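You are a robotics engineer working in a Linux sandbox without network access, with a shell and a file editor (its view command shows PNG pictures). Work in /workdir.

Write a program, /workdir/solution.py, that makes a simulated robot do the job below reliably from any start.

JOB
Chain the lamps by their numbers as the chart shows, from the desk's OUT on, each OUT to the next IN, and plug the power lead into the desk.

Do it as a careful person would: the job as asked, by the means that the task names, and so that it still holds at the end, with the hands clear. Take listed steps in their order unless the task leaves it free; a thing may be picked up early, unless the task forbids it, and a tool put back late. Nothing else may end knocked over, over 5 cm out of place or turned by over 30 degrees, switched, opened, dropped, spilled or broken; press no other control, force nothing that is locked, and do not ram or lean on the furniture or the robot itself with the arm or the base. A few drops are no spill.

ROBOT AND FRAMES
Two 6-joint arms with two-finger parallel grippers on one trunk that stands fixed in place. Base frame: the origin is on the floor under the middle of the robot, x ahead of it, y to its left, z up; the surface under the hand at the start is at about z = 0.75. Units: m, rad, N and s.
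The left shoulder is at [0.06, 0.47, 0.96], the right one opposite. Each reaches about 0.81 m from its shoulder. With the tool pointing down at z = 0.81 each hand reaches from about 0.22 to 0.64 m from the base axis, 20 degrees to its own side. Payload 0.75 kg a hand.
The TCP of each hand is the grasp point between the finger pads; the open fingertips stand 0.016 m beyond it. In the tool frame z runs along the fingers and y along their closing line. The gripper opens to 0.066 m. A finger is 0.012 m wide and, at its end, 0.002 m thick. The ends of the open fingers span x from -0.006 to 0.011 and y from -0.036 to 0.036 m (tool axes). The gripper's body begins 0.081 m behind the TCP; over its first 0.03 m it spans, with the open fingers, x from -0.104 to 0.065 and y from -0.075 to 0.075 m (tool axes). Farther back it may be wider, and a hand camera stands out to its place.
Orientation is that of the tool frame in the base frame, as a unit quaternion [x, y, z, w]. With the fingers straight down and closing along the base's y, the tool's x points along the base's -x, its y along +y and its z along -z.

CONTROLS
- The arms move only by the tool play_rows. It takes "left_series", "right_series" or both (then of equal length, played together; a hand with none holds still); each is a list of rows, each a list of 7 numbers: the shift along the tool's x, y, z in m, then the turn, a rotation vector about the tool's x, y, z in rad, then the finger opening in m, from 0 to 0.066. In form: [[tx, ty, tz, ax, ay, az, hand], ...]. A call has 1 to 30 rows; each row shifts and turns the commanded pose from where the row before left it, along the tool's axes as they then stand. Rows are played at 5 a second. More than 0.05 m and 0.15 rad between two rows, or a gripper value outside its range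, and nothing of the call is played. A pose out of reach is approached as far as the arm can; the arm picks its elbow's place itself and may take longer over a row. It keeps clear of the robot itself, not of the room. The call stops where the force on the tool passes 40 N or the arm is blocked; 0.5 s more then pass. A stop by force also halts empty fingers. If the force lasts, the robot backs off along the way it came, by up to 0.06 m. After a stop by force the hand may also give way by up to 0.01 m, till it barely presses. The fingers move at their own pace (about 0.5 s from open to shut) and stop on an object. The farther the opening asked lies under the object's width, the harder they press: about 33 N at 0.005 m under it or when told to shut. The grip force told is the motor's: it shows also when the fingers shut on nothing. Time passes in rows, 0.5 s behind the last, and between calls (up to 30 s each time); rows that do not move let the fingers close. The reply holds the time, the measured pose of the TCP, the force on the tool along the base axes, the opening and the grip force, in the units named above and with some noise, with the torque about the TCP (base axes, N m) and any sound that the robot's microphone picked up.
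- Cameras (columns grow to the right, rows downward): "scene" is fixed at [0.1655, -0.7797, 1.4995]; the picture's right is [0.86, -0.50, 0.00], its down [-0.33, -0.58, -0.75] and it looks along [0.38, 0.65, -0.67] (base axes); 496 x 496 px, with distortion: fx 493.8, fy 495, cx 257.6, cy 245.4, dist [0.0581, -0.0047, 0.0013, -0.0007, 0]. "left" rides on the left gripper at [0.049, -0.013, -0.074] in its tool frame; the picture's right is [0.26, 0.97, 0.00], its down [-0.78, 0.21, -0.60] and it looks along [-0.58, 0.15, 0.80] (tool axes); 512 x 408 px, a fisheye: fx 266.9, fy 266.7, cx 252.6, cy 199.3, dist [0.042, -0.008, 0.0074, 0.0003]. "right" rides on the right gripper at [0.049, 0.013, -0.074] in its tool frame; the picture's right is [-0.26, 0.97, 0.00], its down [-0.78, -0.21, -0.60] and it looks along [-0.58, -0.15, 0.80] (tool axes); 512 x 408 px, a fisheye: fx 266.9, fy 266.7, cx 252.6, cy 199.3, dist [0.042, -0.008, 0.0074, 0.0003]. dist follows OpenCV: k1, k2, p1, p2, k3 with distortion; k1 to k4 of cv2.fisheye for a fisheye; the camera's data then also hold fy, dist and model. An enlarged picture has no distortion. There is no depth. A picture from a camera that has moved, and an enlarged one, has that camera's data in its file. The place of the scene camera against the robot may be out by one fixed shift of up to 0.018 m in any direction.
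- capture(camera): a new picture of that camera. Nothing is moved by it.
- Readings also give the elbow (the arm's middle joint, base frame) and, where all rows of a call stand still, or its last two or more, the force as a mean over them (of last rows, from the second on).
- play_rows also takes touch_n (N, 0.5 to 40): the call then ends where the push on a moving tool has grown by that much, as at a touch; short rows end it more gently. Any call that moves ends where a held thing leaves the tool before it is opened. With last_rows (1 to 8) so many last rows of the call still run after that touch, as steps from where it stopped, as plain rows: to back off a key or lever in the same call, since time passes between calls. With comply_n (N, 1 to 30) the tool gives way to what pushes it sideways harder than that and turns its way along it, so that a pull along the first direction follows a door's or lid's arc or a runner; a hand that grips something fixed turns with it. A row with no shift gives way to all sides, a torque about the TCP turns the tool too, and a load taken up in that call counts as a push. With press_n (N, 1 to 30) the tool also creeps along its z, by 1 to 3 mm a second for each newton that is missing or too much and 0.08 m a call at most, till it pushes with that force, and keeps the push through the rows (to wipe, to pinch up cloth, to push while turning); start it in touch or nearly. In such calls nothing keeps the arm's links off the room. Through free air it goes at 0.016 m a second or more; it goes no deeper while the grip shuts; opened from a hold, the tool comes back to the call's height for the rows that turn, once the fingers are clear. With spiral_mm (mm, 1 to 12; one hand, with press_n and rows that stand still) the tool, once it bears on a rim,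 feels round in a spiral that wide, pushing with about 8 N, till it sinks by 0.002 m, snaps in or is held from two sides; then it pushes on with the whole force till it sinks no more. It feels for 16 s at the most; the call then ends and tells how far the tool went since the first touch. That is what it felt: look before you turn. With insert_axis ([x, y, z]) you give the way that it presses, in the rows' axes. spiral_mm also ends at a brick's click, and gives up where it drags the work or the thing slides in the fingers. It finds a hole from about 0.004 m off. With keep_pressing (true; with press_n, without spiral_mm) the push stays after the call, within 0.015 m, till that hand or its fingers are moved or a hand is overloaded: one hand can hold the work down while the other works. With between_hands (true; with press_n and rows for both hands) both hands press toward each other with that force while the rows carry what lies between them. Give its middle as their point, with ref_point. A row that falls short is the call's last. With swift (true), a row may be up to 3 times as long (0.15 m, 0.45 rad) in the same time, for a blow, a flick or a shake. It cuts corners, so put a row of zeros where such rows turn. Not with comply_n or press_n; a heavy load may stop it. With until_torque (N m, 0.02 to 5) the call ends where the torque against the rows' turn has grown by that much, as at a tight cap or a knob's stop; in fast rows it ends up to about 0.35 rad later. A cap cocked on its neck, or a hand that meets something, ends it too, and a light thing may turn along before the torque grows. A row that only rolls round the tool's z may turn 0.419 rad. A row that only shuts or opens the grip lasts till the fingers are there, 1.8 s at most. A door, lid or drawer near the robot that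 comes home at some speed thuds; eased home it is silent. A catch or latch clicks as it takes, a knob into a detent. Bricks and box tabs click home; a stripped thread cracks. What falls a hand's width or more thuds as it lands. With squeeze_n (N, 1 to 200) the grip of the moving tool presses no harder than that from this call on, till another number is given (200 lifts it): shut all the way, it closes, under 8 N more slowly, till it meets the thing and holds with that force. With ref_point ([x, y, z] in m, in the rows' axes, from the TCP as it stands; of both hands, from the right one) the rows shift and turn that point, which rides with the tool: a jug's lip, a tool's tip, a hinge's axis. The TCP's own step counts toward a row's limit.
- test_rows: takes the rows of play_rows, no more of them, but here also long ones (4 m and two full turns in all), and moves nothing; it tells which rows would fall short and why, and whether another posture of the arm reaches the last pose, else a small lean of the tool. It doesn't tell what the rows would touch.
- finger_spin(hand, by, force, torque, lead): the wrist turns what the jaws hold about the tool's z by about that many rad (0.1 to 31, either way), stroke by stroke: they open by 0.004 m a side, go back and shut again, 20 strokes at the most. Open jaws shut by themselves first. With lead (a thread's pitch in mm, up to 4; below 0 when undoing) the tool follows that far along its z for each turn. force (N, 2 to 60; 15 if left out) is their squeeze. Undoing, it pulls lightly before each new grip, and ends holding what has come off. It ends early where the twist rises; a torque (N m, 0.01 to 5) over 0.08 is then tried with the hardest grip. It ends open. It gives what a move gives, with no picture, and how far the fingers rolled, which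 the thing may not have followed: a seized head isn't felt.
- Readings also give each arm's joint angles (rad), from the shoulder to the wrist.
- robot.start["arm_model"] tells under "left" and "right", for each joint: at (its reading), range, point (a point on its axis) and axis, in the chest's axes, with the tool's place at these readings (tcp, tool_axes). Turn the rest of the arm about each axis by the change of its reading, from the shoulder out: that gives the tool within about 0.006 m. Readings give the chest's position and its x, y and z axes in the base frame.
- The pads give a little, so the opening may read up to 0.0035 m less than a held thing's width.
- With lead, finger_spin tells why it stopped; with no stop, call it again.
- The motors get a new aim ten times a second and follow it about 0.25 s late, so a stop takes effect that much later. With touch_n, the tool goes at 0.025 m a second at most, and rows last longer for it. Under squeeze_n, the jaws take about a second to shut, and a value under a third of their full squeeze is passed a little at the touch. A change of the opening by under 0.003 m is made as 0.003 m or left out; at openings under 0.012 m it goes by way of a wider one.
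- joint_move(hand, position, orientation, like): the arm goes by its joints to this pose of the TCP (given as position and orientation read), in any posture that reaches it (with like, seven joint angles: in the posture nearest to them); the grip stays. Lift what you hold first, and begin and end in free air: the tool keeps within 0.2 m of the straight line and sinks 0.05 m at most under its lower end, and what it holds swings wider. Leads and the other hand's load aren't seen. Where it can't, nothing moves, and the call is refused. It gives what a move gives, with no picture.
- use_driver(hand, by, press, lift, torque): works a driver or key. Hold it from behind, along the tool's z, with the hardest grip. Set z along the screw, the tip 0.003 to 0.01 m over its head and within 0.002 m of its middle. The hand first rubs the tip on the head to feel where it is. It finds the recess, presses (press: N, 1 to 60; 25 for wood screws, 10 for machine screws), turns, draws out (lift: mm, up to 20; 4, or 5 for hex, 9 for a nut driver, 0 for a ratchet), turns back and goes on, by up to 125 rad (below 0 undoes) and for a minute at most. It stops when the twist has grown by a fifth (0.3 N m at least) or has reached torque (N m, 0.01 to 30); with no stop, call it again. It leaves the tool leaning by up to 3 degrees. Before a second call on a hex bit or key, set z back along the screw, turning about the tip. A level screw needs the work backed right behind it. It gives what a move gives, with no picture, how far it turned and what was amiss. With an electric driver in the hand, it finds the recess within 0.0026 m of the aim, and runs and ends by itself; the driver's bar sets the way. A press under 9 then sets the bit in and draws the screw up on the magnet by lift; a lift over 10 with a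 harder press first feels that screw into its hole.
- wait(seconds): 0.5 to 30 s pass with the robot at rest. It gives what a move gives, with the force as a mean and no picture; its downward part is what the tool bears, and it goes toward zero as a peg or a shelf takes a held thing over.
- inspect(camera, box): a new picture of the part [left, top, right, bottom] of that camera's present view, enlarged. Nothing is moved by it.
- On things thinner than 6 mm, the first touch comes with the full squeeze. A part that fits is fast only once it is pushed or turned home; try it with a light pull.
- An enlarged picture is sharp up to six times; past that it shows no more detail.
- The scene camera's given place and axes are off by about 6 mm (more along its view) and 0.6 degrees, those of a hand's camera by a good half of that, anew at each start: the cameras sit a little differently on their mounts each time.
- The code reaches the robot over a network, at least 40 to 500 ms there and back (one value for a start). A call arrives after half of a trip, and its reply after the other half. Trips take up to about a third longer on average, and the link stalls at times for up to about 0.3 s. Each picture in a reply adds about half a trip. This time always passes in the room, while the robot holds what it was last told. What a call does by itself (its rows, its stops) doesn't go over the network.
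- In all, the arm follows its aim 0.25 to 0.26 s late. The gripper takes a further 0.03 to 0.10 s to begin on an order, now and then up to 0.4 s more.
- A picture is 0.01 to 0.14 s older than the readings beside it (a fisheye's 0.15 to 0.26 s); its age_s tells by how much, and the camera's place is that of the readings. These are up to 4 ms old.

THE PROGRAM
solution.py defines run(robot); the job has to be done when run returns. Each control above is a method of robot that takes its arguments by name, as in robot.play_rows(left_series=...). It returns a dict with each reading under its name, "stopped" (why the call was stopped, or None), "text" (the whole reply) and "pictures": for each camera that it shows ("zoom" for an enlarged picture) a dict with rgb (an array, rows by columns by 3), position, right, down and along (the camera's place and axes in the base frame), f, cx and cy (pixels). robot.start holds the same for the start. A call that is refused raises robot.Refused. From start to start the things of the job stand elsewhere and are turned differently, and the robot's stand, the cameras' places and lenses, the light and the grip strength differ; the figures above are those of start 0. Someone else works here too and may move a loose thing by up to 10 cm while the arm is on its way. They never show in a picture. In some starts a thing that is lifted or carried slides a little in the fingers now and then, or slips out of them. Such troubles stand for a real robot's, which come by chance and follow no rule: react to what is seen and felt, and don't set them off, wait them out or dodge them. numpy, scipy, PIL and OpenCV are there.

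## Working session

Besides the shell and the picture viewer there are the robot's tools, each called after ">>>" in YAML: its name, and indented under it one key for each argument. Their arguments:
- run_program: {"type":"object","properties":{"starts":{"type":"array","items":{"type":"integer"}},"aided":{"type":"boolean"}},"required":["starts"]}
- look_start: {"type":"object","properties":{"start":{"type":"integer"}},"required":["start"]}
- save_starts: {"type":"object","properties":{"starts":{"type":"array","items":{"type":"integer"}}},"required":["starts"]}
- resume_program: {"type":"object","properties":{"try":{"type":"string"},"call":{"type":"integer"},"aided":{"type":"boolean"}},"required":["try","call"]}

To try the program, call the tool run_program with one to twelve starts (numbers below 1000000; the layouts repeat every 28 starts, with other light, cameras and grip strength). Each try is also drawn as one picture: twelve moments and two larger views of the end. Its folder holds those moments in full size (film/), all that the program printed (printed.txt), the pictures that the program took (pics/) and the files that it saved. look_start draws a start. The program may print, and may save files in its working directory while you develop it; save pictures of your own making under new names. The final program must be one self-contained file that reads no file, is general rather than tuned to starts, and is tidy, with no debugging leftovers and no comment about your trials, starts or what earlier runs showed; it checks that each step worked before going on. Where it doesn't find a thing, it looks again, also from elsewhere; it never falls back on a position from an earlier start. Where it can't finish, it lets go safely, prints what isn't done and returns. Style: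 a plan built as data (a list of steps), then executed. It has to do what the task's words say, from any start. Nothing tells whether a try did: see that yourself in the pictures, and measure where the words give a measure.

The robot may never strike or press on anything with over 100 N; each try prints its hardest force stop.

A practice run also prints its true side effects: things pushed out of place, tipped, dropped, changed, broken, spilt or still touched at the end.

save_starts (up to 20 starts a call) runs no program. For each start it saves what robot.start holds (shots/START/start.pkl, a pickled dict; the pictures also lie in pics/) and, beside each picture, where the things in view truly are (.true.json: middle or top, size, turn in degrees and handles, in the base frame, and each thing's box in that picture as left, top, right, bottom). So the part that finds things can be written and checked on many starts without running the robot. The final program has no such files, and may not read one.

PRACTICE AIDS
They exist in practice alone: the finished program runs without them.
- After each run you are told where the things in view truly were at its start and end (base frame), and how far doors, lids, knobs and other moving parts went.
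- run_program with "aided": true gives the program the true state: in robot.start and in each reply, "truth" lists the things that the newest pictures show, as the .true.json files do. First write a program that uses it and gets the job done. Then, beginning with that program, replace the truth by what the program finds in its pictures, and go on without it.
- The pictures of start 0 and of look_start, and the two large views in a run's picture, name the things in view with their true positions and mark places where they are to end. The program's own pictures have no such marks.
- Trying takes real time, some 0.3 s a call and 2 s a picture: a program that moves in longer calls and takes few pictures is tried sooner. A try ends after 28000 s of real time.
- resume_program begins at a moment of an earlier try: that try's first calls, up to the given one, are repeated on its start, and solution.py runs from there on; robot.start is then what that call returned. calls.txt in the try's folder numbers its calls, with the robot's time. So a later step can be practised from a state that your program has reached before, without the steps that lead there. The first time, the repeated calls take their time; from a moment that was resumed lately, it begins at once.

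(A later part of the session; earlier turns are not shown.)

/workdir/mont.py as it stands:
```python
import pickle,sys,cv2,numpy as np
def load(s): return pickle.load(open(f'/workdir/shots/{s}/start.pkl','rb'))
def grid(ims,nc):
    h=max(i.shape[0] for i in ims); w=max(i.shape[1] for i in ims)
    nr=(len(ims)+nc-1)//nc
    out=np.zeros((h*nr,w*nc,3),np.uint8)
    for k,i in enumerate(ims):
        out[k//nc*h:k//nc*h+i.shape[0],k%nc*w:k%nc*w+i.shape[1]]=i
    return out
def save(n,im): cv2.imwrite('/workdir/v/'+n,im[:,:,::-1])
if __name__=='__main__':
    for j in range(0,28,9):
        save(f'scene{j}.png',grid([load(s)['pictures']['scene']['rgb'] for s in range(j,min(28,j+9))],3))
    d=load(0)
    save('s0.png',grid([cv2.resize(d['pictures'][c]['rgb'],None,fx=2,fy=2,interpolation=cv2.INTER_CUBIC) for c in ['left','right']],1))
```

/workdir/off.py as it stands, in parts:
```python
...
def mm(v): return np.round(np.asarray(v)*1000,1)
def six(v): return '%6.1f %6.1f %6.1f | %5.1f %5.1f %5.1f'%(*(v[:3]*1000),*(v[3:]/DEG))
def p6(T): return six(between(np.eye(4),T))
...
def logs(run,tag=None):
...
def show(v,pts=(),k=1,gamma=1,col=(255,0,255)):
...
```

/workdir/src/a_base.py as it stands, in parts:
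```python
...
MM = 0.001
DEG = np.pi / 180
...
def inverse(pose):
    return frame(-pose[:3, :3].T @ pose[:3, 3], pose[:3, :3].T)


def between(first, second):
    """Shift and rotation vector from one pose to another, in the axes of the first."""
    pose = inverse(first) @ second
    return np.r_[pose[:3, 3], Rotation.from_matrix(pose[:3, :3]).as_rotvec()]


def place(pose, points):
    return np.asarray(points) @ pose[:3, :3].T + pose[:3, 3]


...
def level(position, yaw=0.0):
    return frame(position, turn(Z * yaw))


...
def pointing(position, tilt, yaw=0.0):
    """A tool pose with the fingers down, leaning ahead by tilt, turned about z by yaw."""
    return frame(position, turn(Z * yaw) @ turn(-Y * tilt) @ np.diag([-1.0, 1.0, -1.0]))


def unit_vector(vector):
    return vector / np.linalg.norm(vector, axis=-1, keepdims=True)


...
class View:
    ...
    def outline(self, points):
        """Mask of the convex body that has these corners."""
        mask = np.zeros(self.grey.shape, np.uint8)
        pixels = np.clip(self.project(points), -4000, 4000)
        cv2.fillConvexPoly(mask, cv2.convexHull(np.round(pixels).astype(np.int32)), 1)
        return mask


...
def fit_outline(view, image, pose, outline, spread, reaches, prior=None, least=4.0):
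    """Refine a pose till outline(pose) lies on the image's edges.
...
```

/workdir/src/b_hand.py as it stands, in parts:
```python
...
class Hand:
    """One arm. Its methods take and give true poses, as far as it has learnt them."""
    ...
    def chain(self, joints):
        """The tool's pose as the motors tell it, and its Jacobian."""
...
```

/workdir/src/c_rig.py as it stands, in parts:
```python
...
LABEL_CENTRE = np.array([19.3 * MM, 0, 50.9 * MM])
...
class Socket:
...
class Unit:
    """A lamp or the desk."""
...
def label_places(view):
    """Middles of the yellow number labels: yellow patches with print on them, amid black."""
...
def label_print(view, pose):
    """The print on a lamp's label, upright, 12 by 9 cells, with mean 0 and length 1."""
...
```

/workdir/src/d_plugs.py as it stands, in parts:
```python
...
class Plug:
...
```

```bash
cd /workdir; grep -v '^left\|^chest\|^right_' runs/015_start0/printed.txt | cut -c1-330 | head -60; python3 - <<'E'
from off import *
L=logs('015_start0','g')
ims=[]
for e in L:
    v=e['view']; v.blocked=None
    pts=[place(e['tool'],np.array([[x,0,z] for x in np.arange(-.104,.066,.013) for z in(-.081,-.111)]+[[0,0,0]]))]
    ims.append(show(v,pts,gamma=.5))
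print(ims[0].shape)
save('a.png',grid(ims,2))
E
```

```text
10    1.5    2.0    0.1 |  -0.6   0.1   0.0 [ 0.07  0.1   2.33 -0.    0.54  0.07]
clock: 23.0 | left_position: [0.2988, 0.4014, 0.9985] | left_orientation: [-0.003, 1.0, -0.006, 0.004] | left_contact_force: [2.5, -1.1, -0.6] | left_wrist_torque: [0.0, 0.02, 0.0] | left_finger_gap: 0.066 | left_finger_force: 0.0 | left_joint angles: [0.272, -0.349, 0.0, 2
15   -1.2    2.4   -1.8 |  -0.8  -0.4   0.4 [ 0.07  0.06  2.39 -0.02  0.42  0.09]
clock: 24.0 | left_position: [0.2988, 0.4015, 0.9985] | left_orientation: [-0.003, 1.0, -0.006, 0.004] | left_contact_force: [3.8, -1.5, 1.0] | left_wrist_torque: [0.03, 0.06, 0.0] | left_finger_gap: 0.066 | left_finger_force: 0.1 | left_joint angles: [0.272, -0.349, 0.0, 2
20   -0.4    3.1   -2.5 |  -0.7  -0.3   0.6 [ 0.08  0.03  2.46 -0.05  0.3   0.14]
clock: 25.0 | left_position: [0.2988, 0.4015, 0.9986] | left_orientation: [-0.003, 1.0, -0.006, 0.004] | left_contact_force: [3.1, -0.7, 0.2] | left_wrist_torque: [0.07, 0.06, 0.0] | left_finger_gap: 0.066 | left_finger_force: 0.1 | left_joint angles: [0.272, -0.349, 0.0, 2
25    1.0    2.1   -0.6 |  -0.7  -0.1   0.5 [ 0.08  0.02  2.52 -0.14  0.16  0.22]
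clock: 25.9 | left_position: [0.2988, 0.4015, 0.9986] | left_orientation: [-0.003, 1.0, -0.006, 0.004] | left_contact_force: [2.5, -1.1, -0.5] | left_wrist_torque: [0.05, 0.07, 0.03] | left_finger_gap: 0.066 | left_finger_force: 0.1 | left_joint angles: [0.272, -0.349, 0.0,
30    2.4    3.5    0.2 |  -1.4   0.6   0.4 [ 0.08  0.02  2.58 -0.45  0.04  0.53]
clock: 27.2 | left_position: [0.2988, 0.4015, 0.9986] | left_orientation: [-0.003, 1.0, -0.006, 0.004] | left_contact_force: [2.5, -1.8, -0.7] | left_wrist_torque: [0.03, 0.06, 0.01] | left_finger_gap: 0.066 | left_finger_force: 0.1 | left_joint angles: [0.272, -0.351, 0.0,
35    2.6    3.6   -0.1 |  -1.4   5.6   0.2 [ 0.08  0.02  2.58 -0.49  0.04  0.56]
clock: 28.2 | left_position: [0.2987, 0.4015, 0.9986] | left_orientation: [-0.003, 1.0, -0.007, 0.004] | left_contact_force: [2.7, -0.7, -0.5] | left_wrist_torque: [0.02, 0.05, 0.0] | left_finger_gap: 0.066 | left_finger_force: 0.1 | left_joint angles: [0.272, -0.351, 0.0, 
40    2.7    3.6   -0.4 |  -1.4  10.6   0.3 [ 0.08  0.02  2.58 -0.49  0.04  0.56]
clock: 29.2 | left_position: [0.2987, 0.4015, 0.9986] | left_orientation: [-0.003, 1.0, -0.007, 0.004] | left_contact_force: [2.4, -0.9, -0.8] | left_wrist_torque: [0.01, 0.01, -0.01] | left_finger_gap: 0.066 | left_finger_force: 0.2 | left_joint angles: [0.272, -0.351, 0.0
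45    2.9    4.0   -0.8 |  -1.6  15.1   0.6 [ 0.08  0.02  2.58 -0.58  0.02  0.65]
clock: 30.3 | left_position: [0.2987, 0.4015, 0.9986] | left_orientation: [-0.003, 1.0, -0.007, 0.004] | left_contact_force: [1.1, -1.3, 0.1] | left_wrist_torque: [0.01, -0.01, 0.06] | left_finger_gap: 0.066 | left_finger_force: 0.0 | left_joint angles: [0.272, -0.351, 0.0,
30    3.2    3.8   -0.1 |  -1.6   0.2   0.1 [ 0.08  0.02  2.58 -0.53  0.02  0.6 ]
clock: 31.4 | left_position: [0.2987, 0.4015, 0.9987] | left_orientation: [-0.003, 1.0, -0.007, 0.004] | left_contact_force: [1.9, -0.4, -0.1] | left_wrist_torque: [0.08, 0.06, 0.02] | left_finger_gap: 0.066 | left_finger_force: 0.0 | left_joint angles: [0.271, -0.351, 0.0,
15    5.4    2.3    1.5 |  -1.2 -14.1   0.3 [ 0.08  0.02  2.58 -0.52  0.04  0.59]
clock: 32.3 | left_position: [0.2987, 0.4015, 0.9987] | left_orientation: [-0.003, 1.0, -0.007, 0.004] | left_contact_force: [2.8, -0.7, -0.2] | left_wrist_torque: [0.02, 0.06, -0.02] | left_finger_gap: 0.066 | left_finger_force: 0.0 | left_joint angles: [0.271, -0.351, 0.0
15   23.4    1.8   -8.6 |  -1.0 -15.7   0.1 [ 0.09 -0.32  2.58 -0.09  0.35  0.17]
clock: 34.2 | left_position: [0.2987, 0.4015, 0.9987] | left_orientation: [-0.003, 1.0, -0.007, 0.004] | left_contact_force: [1.7, 0.0, -0.4] | left_wrist_torque: [0.05, 0.03, 0.01] | left_finger_gap: 0.066 | left_finger_force: 0.0 | left_joint angles: [0.271, -0.351, 0.0, 
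clock: 34.2
right joints allow a turn about the tool's z of: [2.793, -3.142]
right hand would fall short: row 1, 2, 3 (row 1: the arm can't take that pose from this posture; short by 0.004 m and 0.052 rad; another posture of the arm reaches the last pose)
 -15.0    5.7  -23.3 |   2.2   1.1  -1.2 [ 0.06  0.03  2.56  0.55  0.05 -0.7 ]
clock: 37.1
right hand out of reach, approached as far as the arm can: row 1 (row 1: the arm can't take that pose from this posture; short by 0.005 m and 0.052 rad)
right joints allow a turn about the tool's z of: [4.189, -2.269]
  -8.4    4.7  -15.5 |  -8.8   0.5 -20.2 [ 0.06  0.03  2.56  0.49  0.05 -0.61]
clock: 38.2
right hand out of reach, approached as far as the arm can: row 1 (row 1: the arm can't take that pose from this posture; short by 0.003 m and 0.087 rad)
right joints allow a turn about the tool's z of: [3.84, -2.967]
   2.4    8.4  -15.1 |   2.5   1.4 -21.1 [ 0.12  0.    2.07 -0.05  1.09 -0.23]
clock: 40.0
right joints allow a turn about the tool's z of: [3.142, -2.793]
(496, 496, 3)
```

View /workdir/v/a.png

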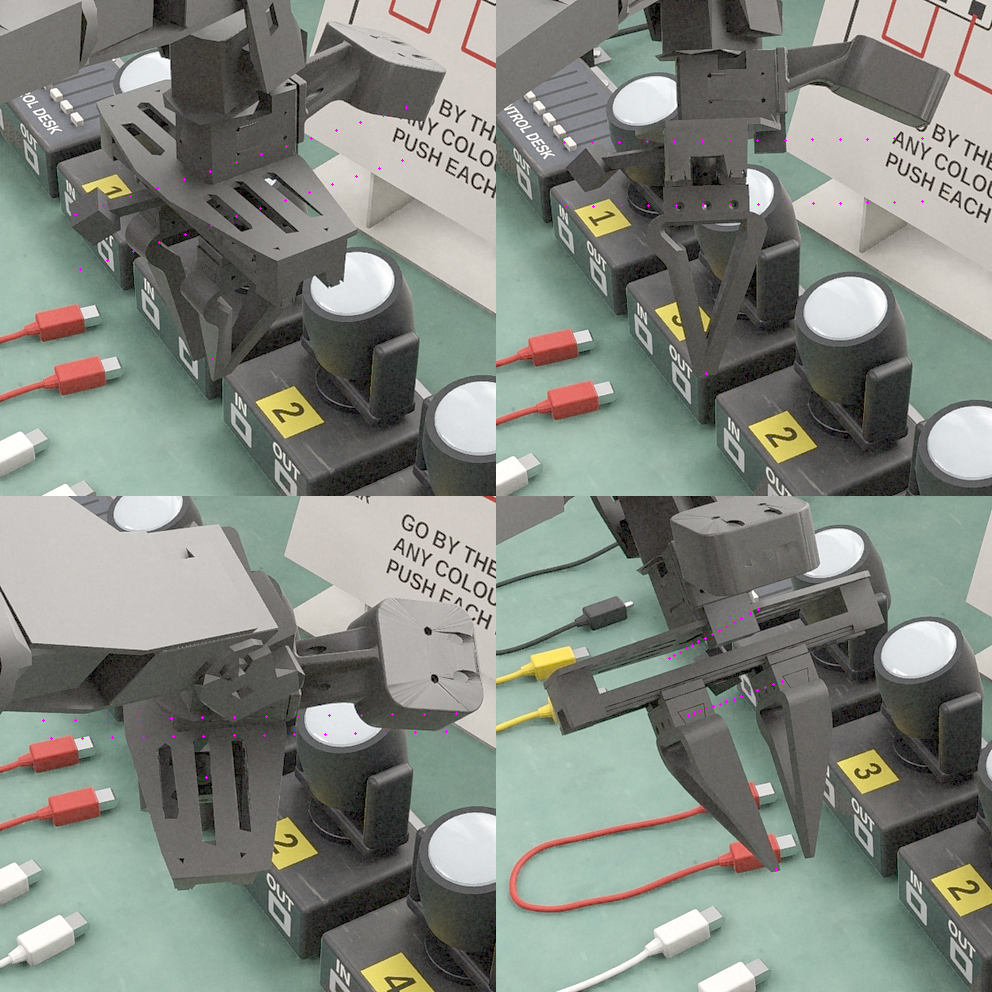

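```bash
cd /workdir; cat > t11.py <<'E'
from off import *
DIGITS=np.zeros((5,108))
import __main__
acc={k:[] for k in range(5)}
for run in('014_start0','014_start1','014_start4','014_start8'):
    items=[]
    for e in logs(run,'near'):
        v=e['view']
        for c in label_places(v):
            if np.linalg.norm(c-v.eye)>.27: continue
            lamp=Unit(None); edges=lamp.outline(); pose=level(c-LABEL_CENTRE)
            pose=fit_outline(v,v.rgb[...,0],pose,lambda _:edges[-20:],[20*MM]*3+[4*DEG]*3,(5,3,2)).pose
            p=label_print(v,pose)
            if p is not None: items.append((c[1],p))
    ys=np.array([i[0] for i in items]); top=ys.max()
    print(run,np.sort(ys))
    for y,p in items: acc[[0,2,1,3,4][int(round((top-y)/.128))]].append(p)
T=np.array([np.mean(acc[k],0) for k in range(5)])
for r in range(12): print('   '.join(''.join('#' if x>.1 else '+' if x>.02 else '.' for x in T[k].reshape(12,9)[r]) for k in range(5)))
A=np.where(T>.1,1,np.where(T>.02,.5,0)); A=unit_vector(A-A.mean(1,keepdims=True))
for k in range(5): print(k+1,len(acc[k]),np.array([A@p for p in acc[k]]).min(0),np.array([A@p for p in acc[k]]).max(0))
save('a.png',grid([cv2.resize(np.dstack([np.clip(128-p.reshape(12,9)*600,0,255).astype(np.uint8)]*3),None,fx=8,fy=8,interpolation=0) for k in range(5) for p in (acc[k]*8)[:12]],12))
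E
python3 t11.py
```

```text
014_start0 [-0.46 -0.33 -0.33 -0.21 -0.21 -0.08 -0.08 -0.08  0.04  0.05  0.05]
014_start1 [-0.46 -0.46 -0.33 -0.33 -0.33 -0.2  -0.2  -0.2  -0.08 -0.08 -0.08  0.05  0.05  0.05]
014_start4 [-0.41 -0.41 -0.29 -0.16 -0.14 -0.03 -0.03 -0.02 -0.    0.1   0.11  0.12]
014_start8 [-0.47 -0.47 -0.35 -0.34 -0.22 -0.21 -0.09 -0.09  0.04  0.05]
.........   .........   .........   .........   .........
...+#+...   ...+++...   ...+++...   ....+++..   ..+++++..
..+###...   ..#####..   ..#####..   ....###..   .+####+..
..+###...   .+#+.##+.   .+#+.##..   ...+###..   .+#+.....
...+##...   .....##..   .....##..   ...#+##..   .+#+++...
....##...   ....+##..   ...+##+..   ..#+.##..   .+#####..
....##...   ...+##...   ....+##..   .+#..##..   .....+#+.
....##...   ..+#+....   .....+#+.   .##+###+.   ......#+.
....##...   ..##.....   .+#+.+#+.   ..+++##+.   .+#+.+#..
..#####+.   .+#####..   ..####+..   .....#+..   ..+###+..
.........   .........   .........   .........   .........
.........   .........   .........   .........   .........
1 11 [0.88 0.49 0.45 0.28 0.38] [0.92 0.58 0.54 0.42 0.44]
2 9 [0.53 0.88 0.68 0.35 0.46] [0.58 0.92 0.74 0.44 0.5 ]
3 12 [0.52 0.7  0.89 0.48 0.64] [0.58 0.75 0.94 0.59 0.71]
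4 8 [0.42 0.37 0.49 0.9  0.4 ] [0.45 0.43 0.55 0.95 0.42]
5 7 [0.39 0.45 0.67 0.43 0.88] [0.44 0.48 0.7  0.46 0.93]
```

View /workdir/v/a.png

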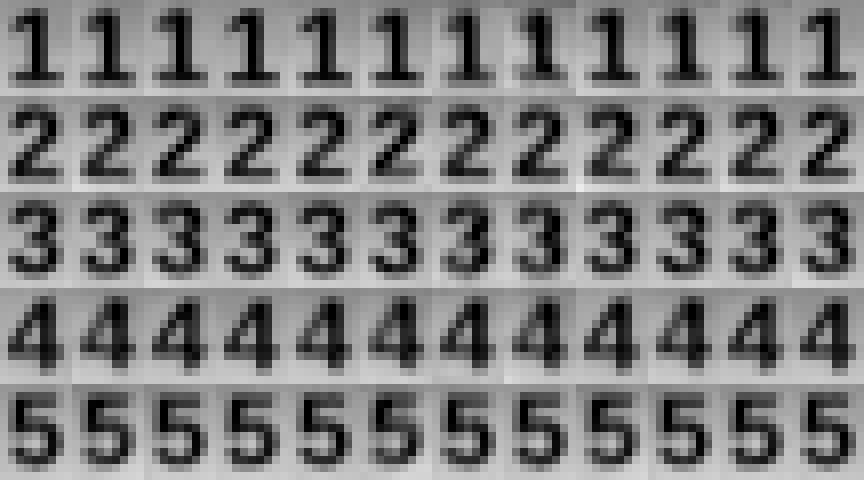

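```bash
cd /workdir; ls runs; python3 - <<'E'
from off import *
class R: pass
for run in sorted(os.listdir('runs')):
    if not os.path.exists(f'runs/{run}/log.pkl'): continue
    L=logs(run,'call')
    if not L: continue
    r=R(); r.start=pickle.load(open(f'shots/{run.split("start")[1]}/start.pkl','rb'))
    H={n:Hand(r,n) for n in('left','right')}
    for i,e in enumerate(L):
        if abs(e['F'][0])>14 or e['stopped'] or e.get('heard'):
            h=H[e['hand']]; a=h.chain(e['aim'])[0]; q=h.chain(e['q'])[0]
            print(run,e['hand'][0],'%.0f'%e['clock'],'y %.2f'%q[1,3],'lag',mm(a[:3,3]-q[:3,3]),'dq',e['aim']-e['q'],'J3 %.2f'%e['q'][2],'F',e['F'],e['stopped'],e.get('heard'))
E
```

```text
002_start1
004_start0
005_start0
006_start0
007_start0
008_start0
008_start1
009_start0
010_start0
010_start2
011_start0
012_start0
013_start0
014_start0
014_start1
014_start4
014_start8
015_start0Traceback (most recent call last):
  File "<stdin>", line 5, in <module>
  File "/workdir/off.py", line 16, in logs
    if tag is None or e['tag'] in tag.split(','):
                      ~^^^^^^^
TypeError: list indices must be integers or slices, not str
```

```bash
cd /workdir; python3 - <<'E'
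from off import *
class R: pass
for run in sorted(os.listdir('runs')):
    if not os.path.exists(f'runs/{run}/log.pkl') or run<'011': continue
    L=logs(run,'call')
    if not L: continue
    r=R(); r.start=pickle.load(open(f'shots/{run.split("start")[1]}/start.pkl','rb'))
    H={n:Hand(r,n) for n in('left','right')}
    for i,e in enumerate(L):
        if abs(e['F'][0])>16 or e['stopped'] or e.get('heard'):
            h=H[e['hand']]; a=h.chain(e['aim'])[0]; q=h.chain(e['q'])[0]
            print(run,e['hand'][0],'%.0f'%e['clock'],'y %.2f'%q[1,3],'lag',mm(a[:3,3]-q[:3,3]),'dq',e['aim']-e['q'],'J3 %.2f'%e['q'][2],'F',e['F'],e['stopped'],e.get('heard'))
E
grep -B6 -A3 '!!' runs/012_start0/printed.txt | cut -c1-200 | tail -60
```

```text
012_start0 l 65 y 0.15 lag [21.2 16.6  6.2] dq [-0.05 -0.   -0.01 -0.04 -0.    0.01] J3 1.73 F [-16.3   4.9   3.1] None None
012_start0 l 67 y 0.15 lag [32.9 28.6 10.4] dq [-0.08 -0.01 -0.02 -0.06 -0.01  0.01] J3 1.72 F [-28.6   8.8   7. ] None snap
012_start0 l 95 y 0.07 lag [ 7.3  0.3 -1. ] dq [-0.01  0.01 -0.01 -0.02 -0.01 -0.  ] J3 1.42 F [-16.3  15.9  10.9] None None
012_start0 r 134 y 0.03 lag [ 48.4 -34.9  11.9] dq [-0.08 -0.01  0.   -0.04 -0.02  0.01] J3 0.78 F [-20.6 -10.8   0.8] None None
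012_start0 r 137 y 0.03 lag [ 78.4 -59.   22.1] dq [-0.14 -0.02  0.   -0.07 -0.03  0.01] J3 0.77 F [-2.  -4.  -0.7] stopped in row 10 (right hand): the arm was blocked; the commanded pose is now the measured one None
012_start0 r 168 y -0.18 lag [ 21.3 -18.1   1.7] dq [-0.05  0.01 -0.02 -0.03 -0.    0.  ] J3 1.78 F [-16.6  -3.    5.4] None None
012_start0 r 170 y -0.18 lag [ 33.2 -27.9   6.2] dq [-0.08  0.01 -0.03 -0.06 -0.01  0.02] J3 1.78 F [-26.7  -4.9   7.1] None None
012_start0 r 171 y -0.18 lag [ 44.5 -37.7  11.1] dq [-0.11  0.   -0.03 -0.07 -0.01  0.02] J3 1.78 F [-35.5  -6.9   9.1] None None
012_start0 r 173 y -0.18 lag [ 54.4 -49.1  15.3] dq [-0.14  0.   -0.04 -0.07 -0.02  0.02] J3 1.78 F [ 0.7  1.2 -1.4] stopped in row 5 (right hand): the force on the tool passed its limit at 40 N (the readings are from after the stop); the commanded pose is now the measured one None
014_start0 l 145 y 0.15 lag [17.1 11.3  4.5] dq [-0.03  0.   -0.01 -0.04 -0.    0.02] J3 1.70 F [-16.5   5.6   3.6] None None
014_start0 l 181 y 0.15 lag [20.2 18.8  5.2] dq [-0.05 -0.   -0.01 -0.04 -0.    0.03] J3 1.67 F [-17.1   6.3   3.7] None None
014_start0 l 182 y 0.15 lag [27.8 27.9  8.4] dq [-0.07 -0.01 -0.01 -0.05 -0.    0.04] J3 1.66 F [-18.2   3.6   2.8] None snap
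014_start1 l 182 y 0.15 lag [30.4 33.5  6.6] dq [-0.08 -0.   -0.01 -0.04 -0.01  0.01] J3 1.54 F [-22.    3.9   4.2] None None
014_start1 l 183 y 0.15 lag [41.2 45.4 10.6] dq [-0.11 -0.   -0.02 -0.04 -0.01  0.  ] J3 1.54 F [-26.6   3.6   3.6] None None
014_start1 l 185 y 0.16 lag [48.2 53.9 14.1] dq [-0.12 -0.01 -0.02 -0.06 -0.02  0.01] J3 1.54 F [-30.6   7.6   1.9] None None
014_start1 l 186 y 0.16 lag [55.7 66.5 17.7] dq [-0.15 -0.01 -0.02 -0.07 -0.03  0.01] J3 1.53 F [-0.2  0.1 -0.2] stopped in row 4 (left hand): the arm was blocked; the commanded pose is now the measured one None
014_start1 r 216 y -0.43 lag [ 58.6 -15.6  -7.3] dq [-0.04  0.15 -0.28 -0.01  0.17 -0.03] J3 2.04 F [-16.3  -0.6   4.9] None None
014_start1 r 226 y -0.43 lag [ 60.3 -18.   -6.5] dq [-0.05  0.16 -0.3   0.06  0.17 -0.11] J3 1.95 F [-16.7   0.2   5.5] None None
014_start1 r 324 y -0.43 lag [ 69.  -19.5   3.7] dq [-0.05  0.15 -0.31  0.08  0.16 -0.13] J3 1.97 F [-16.5   0.6  -5.7] None None
014_start1 r 325 y -0.43 lag [ 72.2 -20.5   7.5] dq [-0.05  0.14 -0.31  0.11  0.15 -0.16] J3 1.96 F [-20.4   0.2  -5.7] None None
014_start1 r 327 y -0.43 lag [ 72.1 -21.4   9. ] dq [-0.05  0.14 -0.31  0.09  0.15 -0.14] J3 1.95 F [-18.5   0.8  -4.8] None snap
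014_start4 l 102 y 0.22 lag [16.2 15.1  4.5] dq [-0.04  0.   -0.02 -0.03 -0.    0.01] J3 1.64 F [-18.7   6.4   4.1] None None
014_start4 l 112 y 0.22 lag [15.9 13.4  3.5] dq [-0.03  0.   -0.01 -0.03 -0.01  0.01] J3 1.62 F [-17.9   5.3   4. ] None None
014_start4 l 186 y 0.22 lag [25.4 27.4  9.7] dq [-0.06 -0.   -0.02 -0.04 -0.01  0.02] J3 1.60 F [-23.9   4.1   3.6] None None
014_start4 l 187 y 0.22 lag [33.6 35.8 13.1] dq [-0.08 -0.   -0.03 -0.05 -0.01  0.02] J3 1.59 F [-28.7   5.9   4.2] None None
014_start4 l 189 y 0.22 lag [36.9 43.7 16.6] dq [-0.1  -0.01 -0.02 -0.06 -0.01  0.02] J3 1.58 F [-26.2   1.2   1. ] None snap
014_start4 r 243 y -0.39 lag [11.9 -9.4  4.6] dq [-0.02  0.01 -0.03 -0.05  0.01  0.04] J3 2.06 F [-18.2  -1.    8.8] None None
014_start4 r 311 y -0.39 lag [10.6 -7.9  4.3] dq [-0.02  0.   -0.02 -0.04 -0.01  0.02] J3 2.04 F [-17.4  -1.5   6.7] None None
014_start4 r 335 y -0.39 lag [13.8 -8.9  6. ] dq [-0.02  0.01 -0.03 -0.05 -0.    0.03] J3 2.04 F [-16.3  -0.4   4. ] None None
014_start4 r 338 y -0.39 lag [ 18.4 -13.2  11.5] dq [-0.03 -0.   -0.03 -0.06 -0.01  0.03] J3 2.01 F [-20.8  -0.5   2.6] None None
014_start4 r 340 y -0.39 lag [ 24.6 -11.8  17.4] dq [-0.03 -0.   -0.05 -0.05 -0.02  0.03] J3 1.99 F [-26.   -3.3   1.2] None None
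014_start4 r 341 y -0.39 lag [ 28.3 -12.   21.8] dq [-0.04 -0.01 -0.05 -0.04 -0.02  0.02] J3 1.99 F [-31.2  -1.9   0.8] None None
014_start8 l 155 y 0.16 lag [29.6 31.1  9.3] dq [-0.07 -0.   -0.02 -0.03 -0.    0.  ] J3 1.39 F [-24.7   7.5   1.4] None None
014_start8 l 156 y 0.16 lag [41.  46.2 12.7] dq [-0.1  -0.01 -0.02 -0.04 -0.01 -0.  ] J3 1.38 F [-31.7   7.    4.8] None None
014_start8 l 158 y 0.17 lag [48.4 54.8 16.4] dq [-0.12 -0.01 -0.03 -0.04 -0.01 -0.  ] J3 1.37 F [-33.7   6.1   1.9] None snap
014_start8 r 295 y -0.45 lag [  5.1 -20.1   5.4] dq [-0.   -0.01 -0.04 -1.5  -0.03  1.46] J3 2.12 F [-19.5  -1.1   4.7] None None
014_start8 r 296 y -0.45 lag [  9.3 -22.   10. ] dq [-0.01 -0.01 -0.05 -1.42 -0.04  1.39] J3 2.12 F [-23.4  -1.2   6.3] None None
014_start8 r 297 y -0.46 lag [ 11.4 -15.7  12.8] dq [ 0.01 -0.02 -0.05 -1.42 -0.05  1.4 ] J3 2.11 F [-26.2  -2.4   5.8] None None
014_start8 r 298 y -0.46 lag [ 15.4 -21.3  17.6] dq [ 0.   -0.02 -0.06 -1.19 -0.06  1.18] J3 2.10 F [-33.8  -1.7   5.8] None None
  glide-4   -10.6    0.1    0.6 |  -0.1   0.1   0.0 [-9.3  7.1  4.5] lag [ -2.1   6.9  -6.8 -24.1   2.2  13.6]
        moved [ -1.2   3.3 -10.   17.6   6.8 -11.1] miss [-1.8  4.4 -5.3 -1.8  0.1 -1.3]
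  glide-7   -10.0    0.3    0.5 |   0.0   0.4   0.3 [-13.1   8.8   7. ] lag [ -5.6   9.4  -9.7 -31.7  -3.9  13.9]
        moved [ -1.5   2.4  -7.1  15.4   6.4 -13. ] miss [-5.3  6.9 -8.2 -9.5 -5.2 -1.1]
  push3      -6.3    0.8    0.5 |   0.7  -0.5  -0.7 [-10.2   3.8   3.9] lag [-22.6  -0.4  -4.8 -25.8  -2.5  12.9]
  push6      -3.4    0.6    0.4 |   1.3  -0.8  -1.5 [-16.3   4.9   3.1] lag [-47.8  -1.4 -12.3 -36.7  -4.8  14.2]
   !! None snap
  push10      0.8    0.5    0.7 |   1.4  -1.2  -1.6 [-28.6   8.8   7. ] lag [-77.7  -5.1 -16.3 -55.3  -7.4   5.5]
  relax       0.4   -0.6    0.6 |   1.3  -1.3  -1.3 [-0.1 -0.1 -2. ] lag [ -1.6 -12.8   6.2 -15.7  -3.   -0.7]
  relax       0.3   -0.5    0.6 |   1.4  -1.3  -1.2 [-0.3  0.7 -2.6] lag [  1.2 -12.3   7.1 -24.4  -4.8  14.7]
--
  glide-4   -10.2    3.4    0.2 |   0.3  -0.1   0.5 [-10.2 -12.8   2.5] lag [-4.3 -3.5 11.1 -4.1 -8.5  6.3]
        moved [ -1.3  17.5 -35.4  11.1  16.5 -15.9] miss [-3.7 -2.1  4.  -0.8  5.5  3.4]
  glide-7   -10.1    4.4   -0.5 |   0.2  -0.0   0.6 [-10.5 -13.8   3.2] lag [-8.8 -1.3  5.3 -4.5 -7.8  2.8]
        moved [  0.1   7.1 -12.9   4.1   5.5  -6.2] miss [-8.1  0.  -1.7 -1.2  6.2 -0.1]
  push3      -9.8    4.6   -1.2 |  -0.5  -1.1   1.5 [-1.2  7.8  1.5] lag [-45.2  -7.6   3.2 -24.5  -6.3   5.6]
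  push6      -9.1    3.5   -1.4 |  -1.8  -1.9   2.1 [-20.6 -10.8   0.8] lag [-84.6 -14.    4.9 -44.8 -22.   10.1]
   !! stopped in row 10 (right hand): the arm was blocked; the commanded pose is now the measured one None
  push10     -9.3    4.0   -3.6 |  -3.1  -3.0   2.9 [-2.  -4.  -0.7] lag [0. 0. 0. 0. 0. 0.]
  relax      -9.8    5.7   -4.8 |  -2.8  -2.9   3.3 [ 9.  13.9 -4.2] lag [  2.  -15.8  11.1  -7.   -6.6   5.4]
  relax      -9.6    6.8   -6.8 |  -2.4  -3.1   3.7 [ 9.2 14.1 -4.4] lag [  1.9 -14.7   3.6  -0.8   0.6  -0.2]
--
  glide-7   -10.2    1.2   -1.7 |   0.0   0.5   0.4 [-10.5  -6.    3.6] lag [ -8.8  17.8 -16.2 -14.4  11.2   5. ]
        moved [-0.3  4.4 -3.4  4.8 -1.3 -8.2] miss [ -4.6   2.1  -8.  -10.3   4.4   9.4]
  push3      -9.2    1.4   -1.1 |  -0.5   0.2   0.9 [-8.3  0.2  2.8] lag [-26.9  11.5 -10.  -30.8   2.4  13. ]
  push6      -8.9    1.1   -1.2 |  -1.1  -0.2   1.4 [-16.6  -3.    5.4] lag [-51.   10.  -18.2 -34.4  -3.5   3. ]
  push10     -8.6    1.0   -1.4 |  -1.8  -0.4   2.7 [-26.7  -4.9   7.1] lag [-78.4   8.2 -27.2 -55.3  -5.2  15.4]
  push14     -8.0    0.5   -1.8 |  -2.6  -0.8   3.6 [-35.5  -6.9   9.1] lag [-107.3    4.6  -35.   -67.2  -11.4   15.3]
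   !! stopped in row 5 (right hand): the force on the tool passed its limit at 40 N (the readings are from after the stop); the commanded pose is now the measured one None
  push18     -5.9    1.3   -1.2 |  -3.6  -1.5   5.2 [ 0.7  1.2 -1.4] lag [0. 0. 0. 0. 0. 0.]
  relax      -6.1    1.0   -1.4 |  -3.7  -1.4   5.2 [ 0.6  3.  -0.7] lag [-1.   1.7 -0.7 -2.8  2.3 -3.7]
  relax      -6.8   -0.6   -2.0 |  -4.2  -1.2   5.2 [-0.4 -1.3  0. ] lag [-1.7  1.1 -1.2 -6.2 -4.   2. ]
```

```bash
cd /workdir; ls runs/014_start0/pics | head -20; du -sh runs; df -h . | tail -1; grep -n 'inspect\|capture' runs/014_start0/calls.txt | head; python3 - <<'E'
from off import *
for run in('014_start0','014_start1','014_start4','014_start8'):
    print(run)
    for e in logs(run,'trial'):
        if e['hand']=='right' and run!='014_start4': continue
        print(e['hand'][0],np.round(e['want'],1),'vis',mm(e['vis']),'kin',mm(e['r0']),'->',*[mm(r) for r in e['R']],'vis2',mm(e['vis2']),e['F'][-1])
E
```

```text
000_left.json
000_left.png
000_right.json
000_right.png
000_scene.json
000_scene.png
005_zoom.json
005_zoom.png
007_left.json
007_left.png
010_left.json
010_left.png
012_left.json
012_left.png
015_left.json
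015_left.png
017_left.json
017_left.png
021_zoom.json
021_zoom.png
545M	runs
/dev/vda        252G  2.0G   80G   3% /
4:4 8.4 s inspect
6:6 10.7 s capture
8:8 13.0 s capture
10:10 15.1 s capture
12:12 17.9 s capture
14:14 20.4 s capture
17:17 26.6 s inspect
19:19 28.9 s capture
21:21 31.4 s capture
23:23 33.7 s capture
014_start0
l [0.7 0.4] vis [-6.2 -0.5  1. ] kin [-3.2 -0.   0. ] -> [-1.2  1.  -0.3] [0.6 0.6 0.4] [1.6 0.6 0.4] vis2 [0.4 0.3 0.1] [-8.9  2.6  1.9]
l [0.4 0.1] vis [-4.5  0.8 -0.2] kin [-3.7  0.7 -0.3] -> [-2.   0.5 -0.1] [ 0.2 -0.4  0.7] [1.6 0.1 0.9] vis2 [1.6 0.3 0. ] [-10.9   5.5   4.2]
l [-0.2 -1.9] vis [-4.3  0.  -1.6] kin [-3.6 -0.1 -1.8] -> [-2.  -0.7 -2. ] [-1.8 -0.7 -1.9] [-0.7 -0.8 -1.2] vis2 [-3.  -1.1 -0.7] [-16.    7.6   7.8]
l [-0.2 -1.3] vis [-5.8  0.8 -1.9] kin [-4.3 -0.1 -1.5] -> [-1.2 -1.4 -1. ] [ 0.9 -1.1 -0.3] [ 2.4 -0.8 -0.3] vis2 [ 2.3  0.1 -0.2] [-11.5   5.6   4.8]
l [ 1.6 -0.2] vis [-4.4  1.   0.4] kin [-3.4  0.4 -0.5] -> [-1.8  1.6 -1.1] [ 0.2 -0.6 -0.1] [ 1.5 -0.4 -0.2] vis2 [1.3 0.3 0.2] [-8.9  4.1  2. ]
l [-0.8  0.6] vis [-5.4 -0.5  2. ] kin [-2.6 -1.   1.3] -> [-1.9 -0.1  0.5] [ 1.  -0.4  0.7] [ 2.5 -0.4  0.7] vis2 [ 2.   0.4 -0.3] [-11.9   5.7   2.4]
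l [-1.2 -0.8] vis [-5.1 -2.1 -2.1] kin [-4.3 -2.3 -1.8] -> [-2.  -3.2 -1.2] [-2.1 -3.8 -1.6] [-1.8 -3.7 -1.5] vis2 [-3.  -3.7 -1.8] [-13.9   4.7   3.1]
l [1.9 1.7] vis [-5.2  0.2  1.3] kin [-4.1 -0.2  1.5] -> [-1.9  2.3 -0.1] [-1.7  2.6 -0.9] [-1.5  2.7 -1.1] vis2 [-4.   2.7 -0.7] [-16.5   5.6   3.6]
l [-0.6 -2. ] vis [-5.4 -0.4 -3.2] kin [-4.1 -1.  -3.3] -> [-1.1 -0.2 -1.7] [-0.4 -0.7 -1.5] [ 0.3 -1.1 -0.9] vis2 [-2.3 -0.9 -0.5] [-13.1   3.8   6.8]
l [-1.4 -1. ] vis [-5.3 -0.9 -1.7] kin [-3.6 -1.9 -2. ] -> [-1.5 -3.7 -1.6] [-1.6 -4.4 -2.7] [-1.4 -4.3 -2.6] vis2 [-2.3 -4.  -2.9] [-13.7   2.9   5.3]
l [0 0] vis [-4.6 -0.7  0.5] kin [-2.8 -0.9  0.3] -> [-1.6  0.6 -1.3] [ 0.4 -0.6 -0.1] [ 2.7 -0.2  0.3] vis2 [ 2.4  0.6 -0.3] [-7.9  1.7  2.6]
014_start1
l [-0.3  0.1] vis [-5.1 -0.9  1.2] kin [-3.1  0.   0. ] -> [-1.9  0.2 -0.1] [0.4 0.6 0.3] [1.5 0.5 0.2] vis2 [2.3 0.5 0.3] [-11.7   3.4   1.9]
l [1.  1.7] vis [-5.9  0.6  2. ] kin [-4.6  1.1  1.1] -> [-1.7  0.3  1.1] [-0.4  0.5  0.7] [1.  0.7 0.7] vis2 [1.6 0.4 0.8] [-10.7   2.6   2.8]
l [-1.4  0.2] vis [-5.5 -3.4  0.7] kin [-3.6 -2.5  0.3] -> [-3.4 -2.4 -0.7] [-3.3 -2.7 -1. ] [-1.2 -3.4  0.3] vis2 [-3.9 -3.2  0.5] [-13.8   5.2   3.2]
l [ 1.3 -1.4] vis [-6.8  2.1 -0.7] kin [-3.7  1.  -0.8] -> [-2.   0.9 -1.1] [-1.1  0.8 -1.5] [-0.1  0.8 -1.4] vis2 [-3.   2.  -1.1] [-15.6   6.2   5.5]
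l [0.8 1.5] vis [-5.7  2.7  1.6] kin [-2.7  0.6  2. ] -> [-0.4  0.5  1.7] [0.1 0.4 0.9] [1.3 0.4 1.7] vis2 [0.4 3.1 0.7] [-12.9   2.4   3.7]
l [ 0.4 -0.8] vis [-6.9  2.4 -1.6] kin [-3.  -0.3 -1.1] -> [-1.5 -0.3 -1.1] [ 1.2  1.2 -0.7] [ 1.8  1.2 -0.8] vis2 [ 0.6  4.4 -2.1] [-14.6   5.4   4.2]
l [-0. -0.] vis [-7.4  2.1 -1.1] kin [-3.5 -0.9 -0.4] -> [-0.5 -0.6  0.8] [ 2.3 -0.   0.5] [2.4 0.  0.3] vis2 [-0.3  2.9 -0.8] [-12.2   5.7   3.1]
l [-1.4  2.1] vis [-5.5  2.6  1. ] kin [-3.1 -1.3  2.6] -> [-1.2 -2.9  3. ] [2.8 0.3 2.6] [2.9 0.3 2.4] vis2 [1.3 3.8 1.1] [-13.9   6.9   4.2]
l [-1.1  2. ] vis [-6.4  3.3  0.2] kin [-3.3 -0.6  1.6] -> [-0.8 -2.5  1.8] [ 2.9 -0.1  2.9] [3.1 0.1 2.7] vis2 [1.6 3.5 1.2] [-13.    5.6   4. ]
l [ 1.1 -2.2] vis [-8.8  3.1 -2.6] kin [-4.2  0.2 -2. ] -> [-0.9  0.8 -2.1] [ 2.8  1.7 -0.6] [ 3.   1.9 -0.7] vis2 [ 0.4  4.9 -1.9] [-14.7   6.8   3.5]
l [0 0] vis [-7.4  3.1 -1.4] kin [-3.1 -0.7 -0.4] -> [-1.3 -0.9 -0. ] [2.5 1.  0.9] [2.6 1.1 0.8] vis2 [ 1.8  4.6 -0.7] [-10.1   2.1   3.9]
014_start4
l [2.1 1.8] vis [-4.4  0.6  3.1] kin [-3.5  0.6  2.6] -> [-2.1  0.5  1.1] [ 0.  -0.2  0.6] [ 0.6 -0.8  0.7] vis2 [-0.2  0.   0.7] [-8.4  1.3 -0.2]
l [-0.7  1.8] vis [-5.3 -1.9  1.3] kin [-3.5 -2.2  1. ] -> [-2.2 -1.7  1.2] [-0.3 -1.4  0.9] [ 0.4 -1.6  0.8] vis2 [ 0.1 -0.4  0.6] [-10.6   2.4   0.8]
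l [ 0.5 -0.8] vis [-2.5  0.4 -0.7] kin [-1.7 -0.3 -0.9] -> [-1.7 -0.5 -0.7] [-1.7 -0.9 -1. ] [ 0.6 -1.4 -0. ] vis2 [0.4 0.1 0.5] [-12.4   2.5   1.1]
l [-1.3  1.9] vis [-4.3 -2.   2.1] kin [-4.1 -3.   1.3] -> [-2.8 -3.1  1.1] [-2.7 -3.9  0.7] [-2.4 -4.3  0.2] vis2 [-3.1 -2.7  1.3] [-18.7   6.4   4.1]
l [-2.2  1.4] vis [-6.  -1.   2.1] kin [-3.8 -1.8  1.8] -> [-2.6 -3.6  0.4] [-2.6 -4.1 -0.1] [-2.5 -4.3 -0.1] vis2 [-4.5 -3.2  0.8] [-17.9   5.3   4. ]
l [ 1.9 -2.1] vis [-5.1  2.9 -2. ] kin [-3.1  2.1 -2.5] -> [-2.7  0.6 -2.7] [-2.6  0.3 -3. ] [-2.5  0.  -3.2] vis2 [-3.4  1.5 -2.9] [-15.6   4.9   2.1]
l [-1.   1.2] vis [-5.6  0.2  0.7] kin [-4.2 -0.8  0.4] -> [-1.1 -1.9  0.7] [ 0.1 -1.5  0.3] [ 1.6 -1.9  0.4] vis2 [ 0.6 -0.5  0.5] [-9.3  1.8  2.6]
l [0.7 1.2] vis [-4.7  0.2  0.5] kin [-3.4 -0.6  0.8] -> [-2.9  0.3  0.9] [-1.  -1.1  0.7] [-0.  -1.4  0.7] vis2 [0.3 0.1 0.6] [-11.1   2.9   1.5]
l [-1.2  1.4] vis [-5.5 -0.6  1.5] kin [-3.7 -1.2  1.1] -> [-1.5 -1.8  0.7] [ 0.2 -1.6  0.7] [ 1.1 -1.8  0.6] vis2 [ 0.7 -0.5  0.4] [-12.4   3.3   2.2]
l [ 0.5 -1.3] vis [-4.6  1.  -0.7] kin [-4.  -0.3 -0.7] -> [-2.1 -0.4 -1.5] [-1.5 -1.3 -1.1] [ 1.2 -1.5 -0.6] vis2 [1.  0.1 0.3] [-13.1   3.8   2.6]
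l [0 0] vis [-5.6 -0.1  0.2] kin [-4.5 -1.  -0.8] -> [-1.5 -0.4 -0.2] [-0.4 -1.1 -0.7] [ 1.2 -1.2 -0.9] vis2 [0.7 0.1 0.4] [-9.5  1.2  1.7]
r [-1.3  0.5] vis [-7.7  0.1  2.1] kin [-3.8 -0.8  0.3] -> [-1.3  0.4  0. ] [ 2.7 -1.1  0.7] [ 3.1 -1.5  0.3] vis2 [ 1.9 -1.1  0.9] [-7.9 -1.4  2.9]
r [-2.1  0.5] vis [-5.9 -0.3  1.4] kin [-3.6 -0.7  0.1] -> [-0.8 -0.8  0.6] [0.9 0.1 0.1] [1.4 0.1 0.1] vis2 [ 0.1 -0.1  0.1] [-9.  -1.5  2. ]
r [-1. -2.] vis [-6.8 -1.2 -1.9] kin [-5.4 -1.2 -2.1] -> [-1.6 -0.8 -1.7] [-1.3 -0.7 -2. ] [-0.9 -0.3 -2.8] vis2 [-1.8 -0.7 -2.1] [-18.2  -1.    8.8]
r [ 1.9 -1.3] vis [-5.3  2.3 -0.3] kin [-4.5  2.5 -0.7] -> [-1.7  3.7 -1.6] [-1.7  3.8 -2.7] [-0.8  4.2 -3. ] vis2 [-1.8  3.3 -2.4] [-15.3  -1.1   5.4]
r [ 0.1 -0.3] vis [-6.2 -0.3 -1.3] kin [-4.5  1.5 -0.7] -> [-1.3  0.2 -1.1] [ 1.6  1.5 -0.4] [2.7 1.5 0.1] vis2 [ 1.1 -0.4 -0.4] [-6.9  1.4  2.7]
r [0.9 0.2] vis [-5.7  0.1 -0.7] kin [-4.1  1.7 -0.3] -> [-0.2  1.8  0.5] [1.7 1.4 0.4] [2.9 1.6 0.4] vis2 [ 1.9 -0.3 -0.2] [-6.6  1.2  1.1]
r [-2.  -1.6] vis [-6.3 -1.8 -3.2] kin [-4.1 -0.3 -2.9] -> [-0.7 -2.6 -2. ] [-0.1 -2.4 -2. ] [-0.  -2.3 -2.1] vis2 [-2.1 -4.1 -2.5] [-11.9  -0.8   5.3]
r [-1.3  0.3] vis [-6.5 -3.4 -0.1] kin [-4.2 -1.6  0.3] -> [-0.9 -1.   0.8] [-0.  -1.2  0.8] [ 0.3 -1.2  0.5] vis2 [-2.4 -2.9  0.3] [-14.9  -0.9   4.8]
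r [ 0.2 -1.3] vis [-6.1 -0.9 -2.3] kin [-3.7  1.  -2.1] -> [-0.9  0.6 -1.5] [-0.1 -0.2 -2. ] [ 0.1 -0.1 -2.2] vis2 [-2.2 -1.8 -2.4] [-17.4  -1.5   6.7]
r [-2.  -0.7] vis [-6.  -3.6 -1.4] kin [-4.  -1.8 -1. ] -> [-1.5 -2.   0.1] [-0.1 -2.5 -0.7] [-0.1 -2.6 -0.9] vis2 [-1.7 -4.5 -1.4] [-13.1  -0.3   4.2]
r [0 0] vis [-7.5 -0.7 -0.2] kin [-5.2  1.  -0.1] -> [-2.   0.9  0.3] [ 0.4 -0.7 -0.3] [ 0.6 -0.7 -0.5] vis2 [-2.1 -2.6 -0.8] [-13.6   0.1   3.7]
014_start8
l [-0.7 -1.2] vis [-5.1 -3.7 -3.2] kin [-4.  -1.8 -1.7] -> [-3.2 -3.3 -2.1] [-3.3 -4.  -2.8] [-2.8 -4.3 -2.9] vis2 [-2.  -5.5 -4.5] [-12.6   2.1   6.1]
l [-1.7 -1.2] vis [-4.5 -3.1 -3.5] kin [-3.5 -2.2 -1.9] -> [-3.1 -2.8 -2. ] [-3.  -3.2 -2.3] [-1.8 -3.8 -2. ] vis2 [-2.7 -4.2 -4. ] [-15.5   6.4   6. ]
l [ 1.  -0.3] vis [-5.4 -0.5 -1.8] kin [-3.5 -0.2  0.2] -> [-1.9 -0.3 -0.1] [-1.  -0.6  0.3] [-0.1 -0.4  0.5] vis2 [-2.4 -1.  -1. ] [-14.4   6.3   5.6]
l [ 1.9 -0.9] vis [-5.6  1.4 -3.1] kin [-3.6  0.9 -1.4] -> [-1.5  1.4 -1.6] [-1.2  1.  -1.5] [2.2 0.4 1.3] vis2 [1.5 0.6 0.2] [-8.3  1.6  2.8]
l [ 1.9 -0.9] vis [-6.1  1.8 -2.6] kin [-3.7  1.9 -1.1] -> [-1.2  1.6 -1.9] [-1.1  0.3 -2.9] [-0.5  0.1 -2.9] vis2 [-2.5  0.1 -4.5] [-14.2   4.5   4. ]
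l [ 0.6 -0.6] vis [-5.2  2.3 -3.5] kin [-2.3  1.9 -1.3] -> [-1.   0.7 -0.8] [ 1.  -0.6  0.7] [ 4.3 -0.1  1.7] vis2 [ 3.3  0.8 -0.7] [-12.3   4.5   3.9]
l [-1.5  0.7] vis [-6.  -2.2 -1.3] kin [-3.4 -2.7  0.4] -> [-0.9 -1.9  0.9] [ 2.  -0.6  1.7] [ 3.6 -0.1  1.5] vis2 [ 2.5  0.7 -0.4] [-6.9  1.1  2.3]
l [-1.   0.7] vis [-6.9 -0.9 -0.9] kin [-3.2 -1.4  0.9] -> [-1.4 -1.8  1.3] [ 2.7 -0.6  2.2] [ 4.6 -0.5  1.9] vis2 [ 3.4  0.5 -1. ] [-13.2   6.5   3. ]
l [-1.1  0.4] vis [-5.5 -0.6 -1.7] kin [-2.3 -0.8  0.2] -> [-1.1 -1.5 -0.3] [ 1.4 -0.6  0.6] [4.1 0.  1.8] vis2 [ 3.2  0.5 -0.8] [-7.1  1.9  2.8]
l [-0.3 -1.3] vis [-8.  -0.9 -2.6] kin [-4.8 -1.5 -1.7] -> [-1.3  0.  -1.1] [ 0.5 -0.3 -0.9] [ 0.6 -0.4 -0.9] vis2 [-2.1 -0.  -2.4] [-11.3   1.4   4.1]
l [0 0] vis [-6.1  0.2 -2.2] kin [-3.3 -0.4 -0.1] -> [-0.4  0.2 -1. ] [ 0.9 -0.   0. ] [ 2.9 -0.6  1.5] vis2 [ 1.4  0.  -0.7] [-5.6  1.1  4. ]
```

```bash
cd /workdir; python3 - <<'E'
from off import *
ims=[]
for run,idx in(('014_start1',(0,4,5,9,10)),('014_start8',(2,10))):
  L=logs(run,'trial')
  L=[L[i] for i in idx]
  if run[-1]=='8': L+=logs(run,'in')[:1]
  for e in L:
    v=e['view']; p=Plug(e['colour'],e['plug'])
    pts=[place(p.pose,p.outline(v,p.pose,True)[:,:3]),place(e['unit'],Socket(None,e['offset']).outline(10)[:,:3])]
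    print(six(between(inverse(pointing((-18*MM,0,12.5*MM),30*DEG)),inverse(v.tool)@p.pose)),'| unit',p6(e['unit']))
    v.blocked=None
    ims.append(show(v,pts,gamma=.7))
save('a.png',grid(ims,4))
E
```

```text
  -0.2    0.7   -0.3 |   0.3   1.0   0.7 | unit  535.1  196.8  750.2 |   0.0  -0.0   1.8
  -0.4    0.2   -0.3 |  -0.1   0.9  -0.3 | unit  536.3  193.5  751.1 |  -0.0  -0.0   1.8
  -0.2    0.3   -0.4 |  -0.2   0.9  -0.3 | unit  537.1  193.5  751.7 |  -0.0  -0.0   1.8
  -0.2    0.3   -0.3 |  -0.5   0.8  -0.2 | unit  537.9  193.0  751.6 |   0.0  -0.0   1.8
   0.2    0.4   -0.5 |  -0.7   0.7  -0.2 | unit  536.7  192.5  751.5 |  -0.0  -0.0   1.8
  -0.1    0.3    0.8 |  -0.1   0.9   0.2 | unit  551.7  186.4  749.6 |  -0.1  -0.1   1.1
  -0.0    0.4    2.5 |  -0.6  -5.5   0.5 | unit  551.6  185.5  750.8 |  -0.2  -0.0   1.1
  -0.8    0.8    2.4 |  -0.3  -5.1   1.5 | unit  549.0  186.0  748.2 |  -0.1  -0.0   1.0
```

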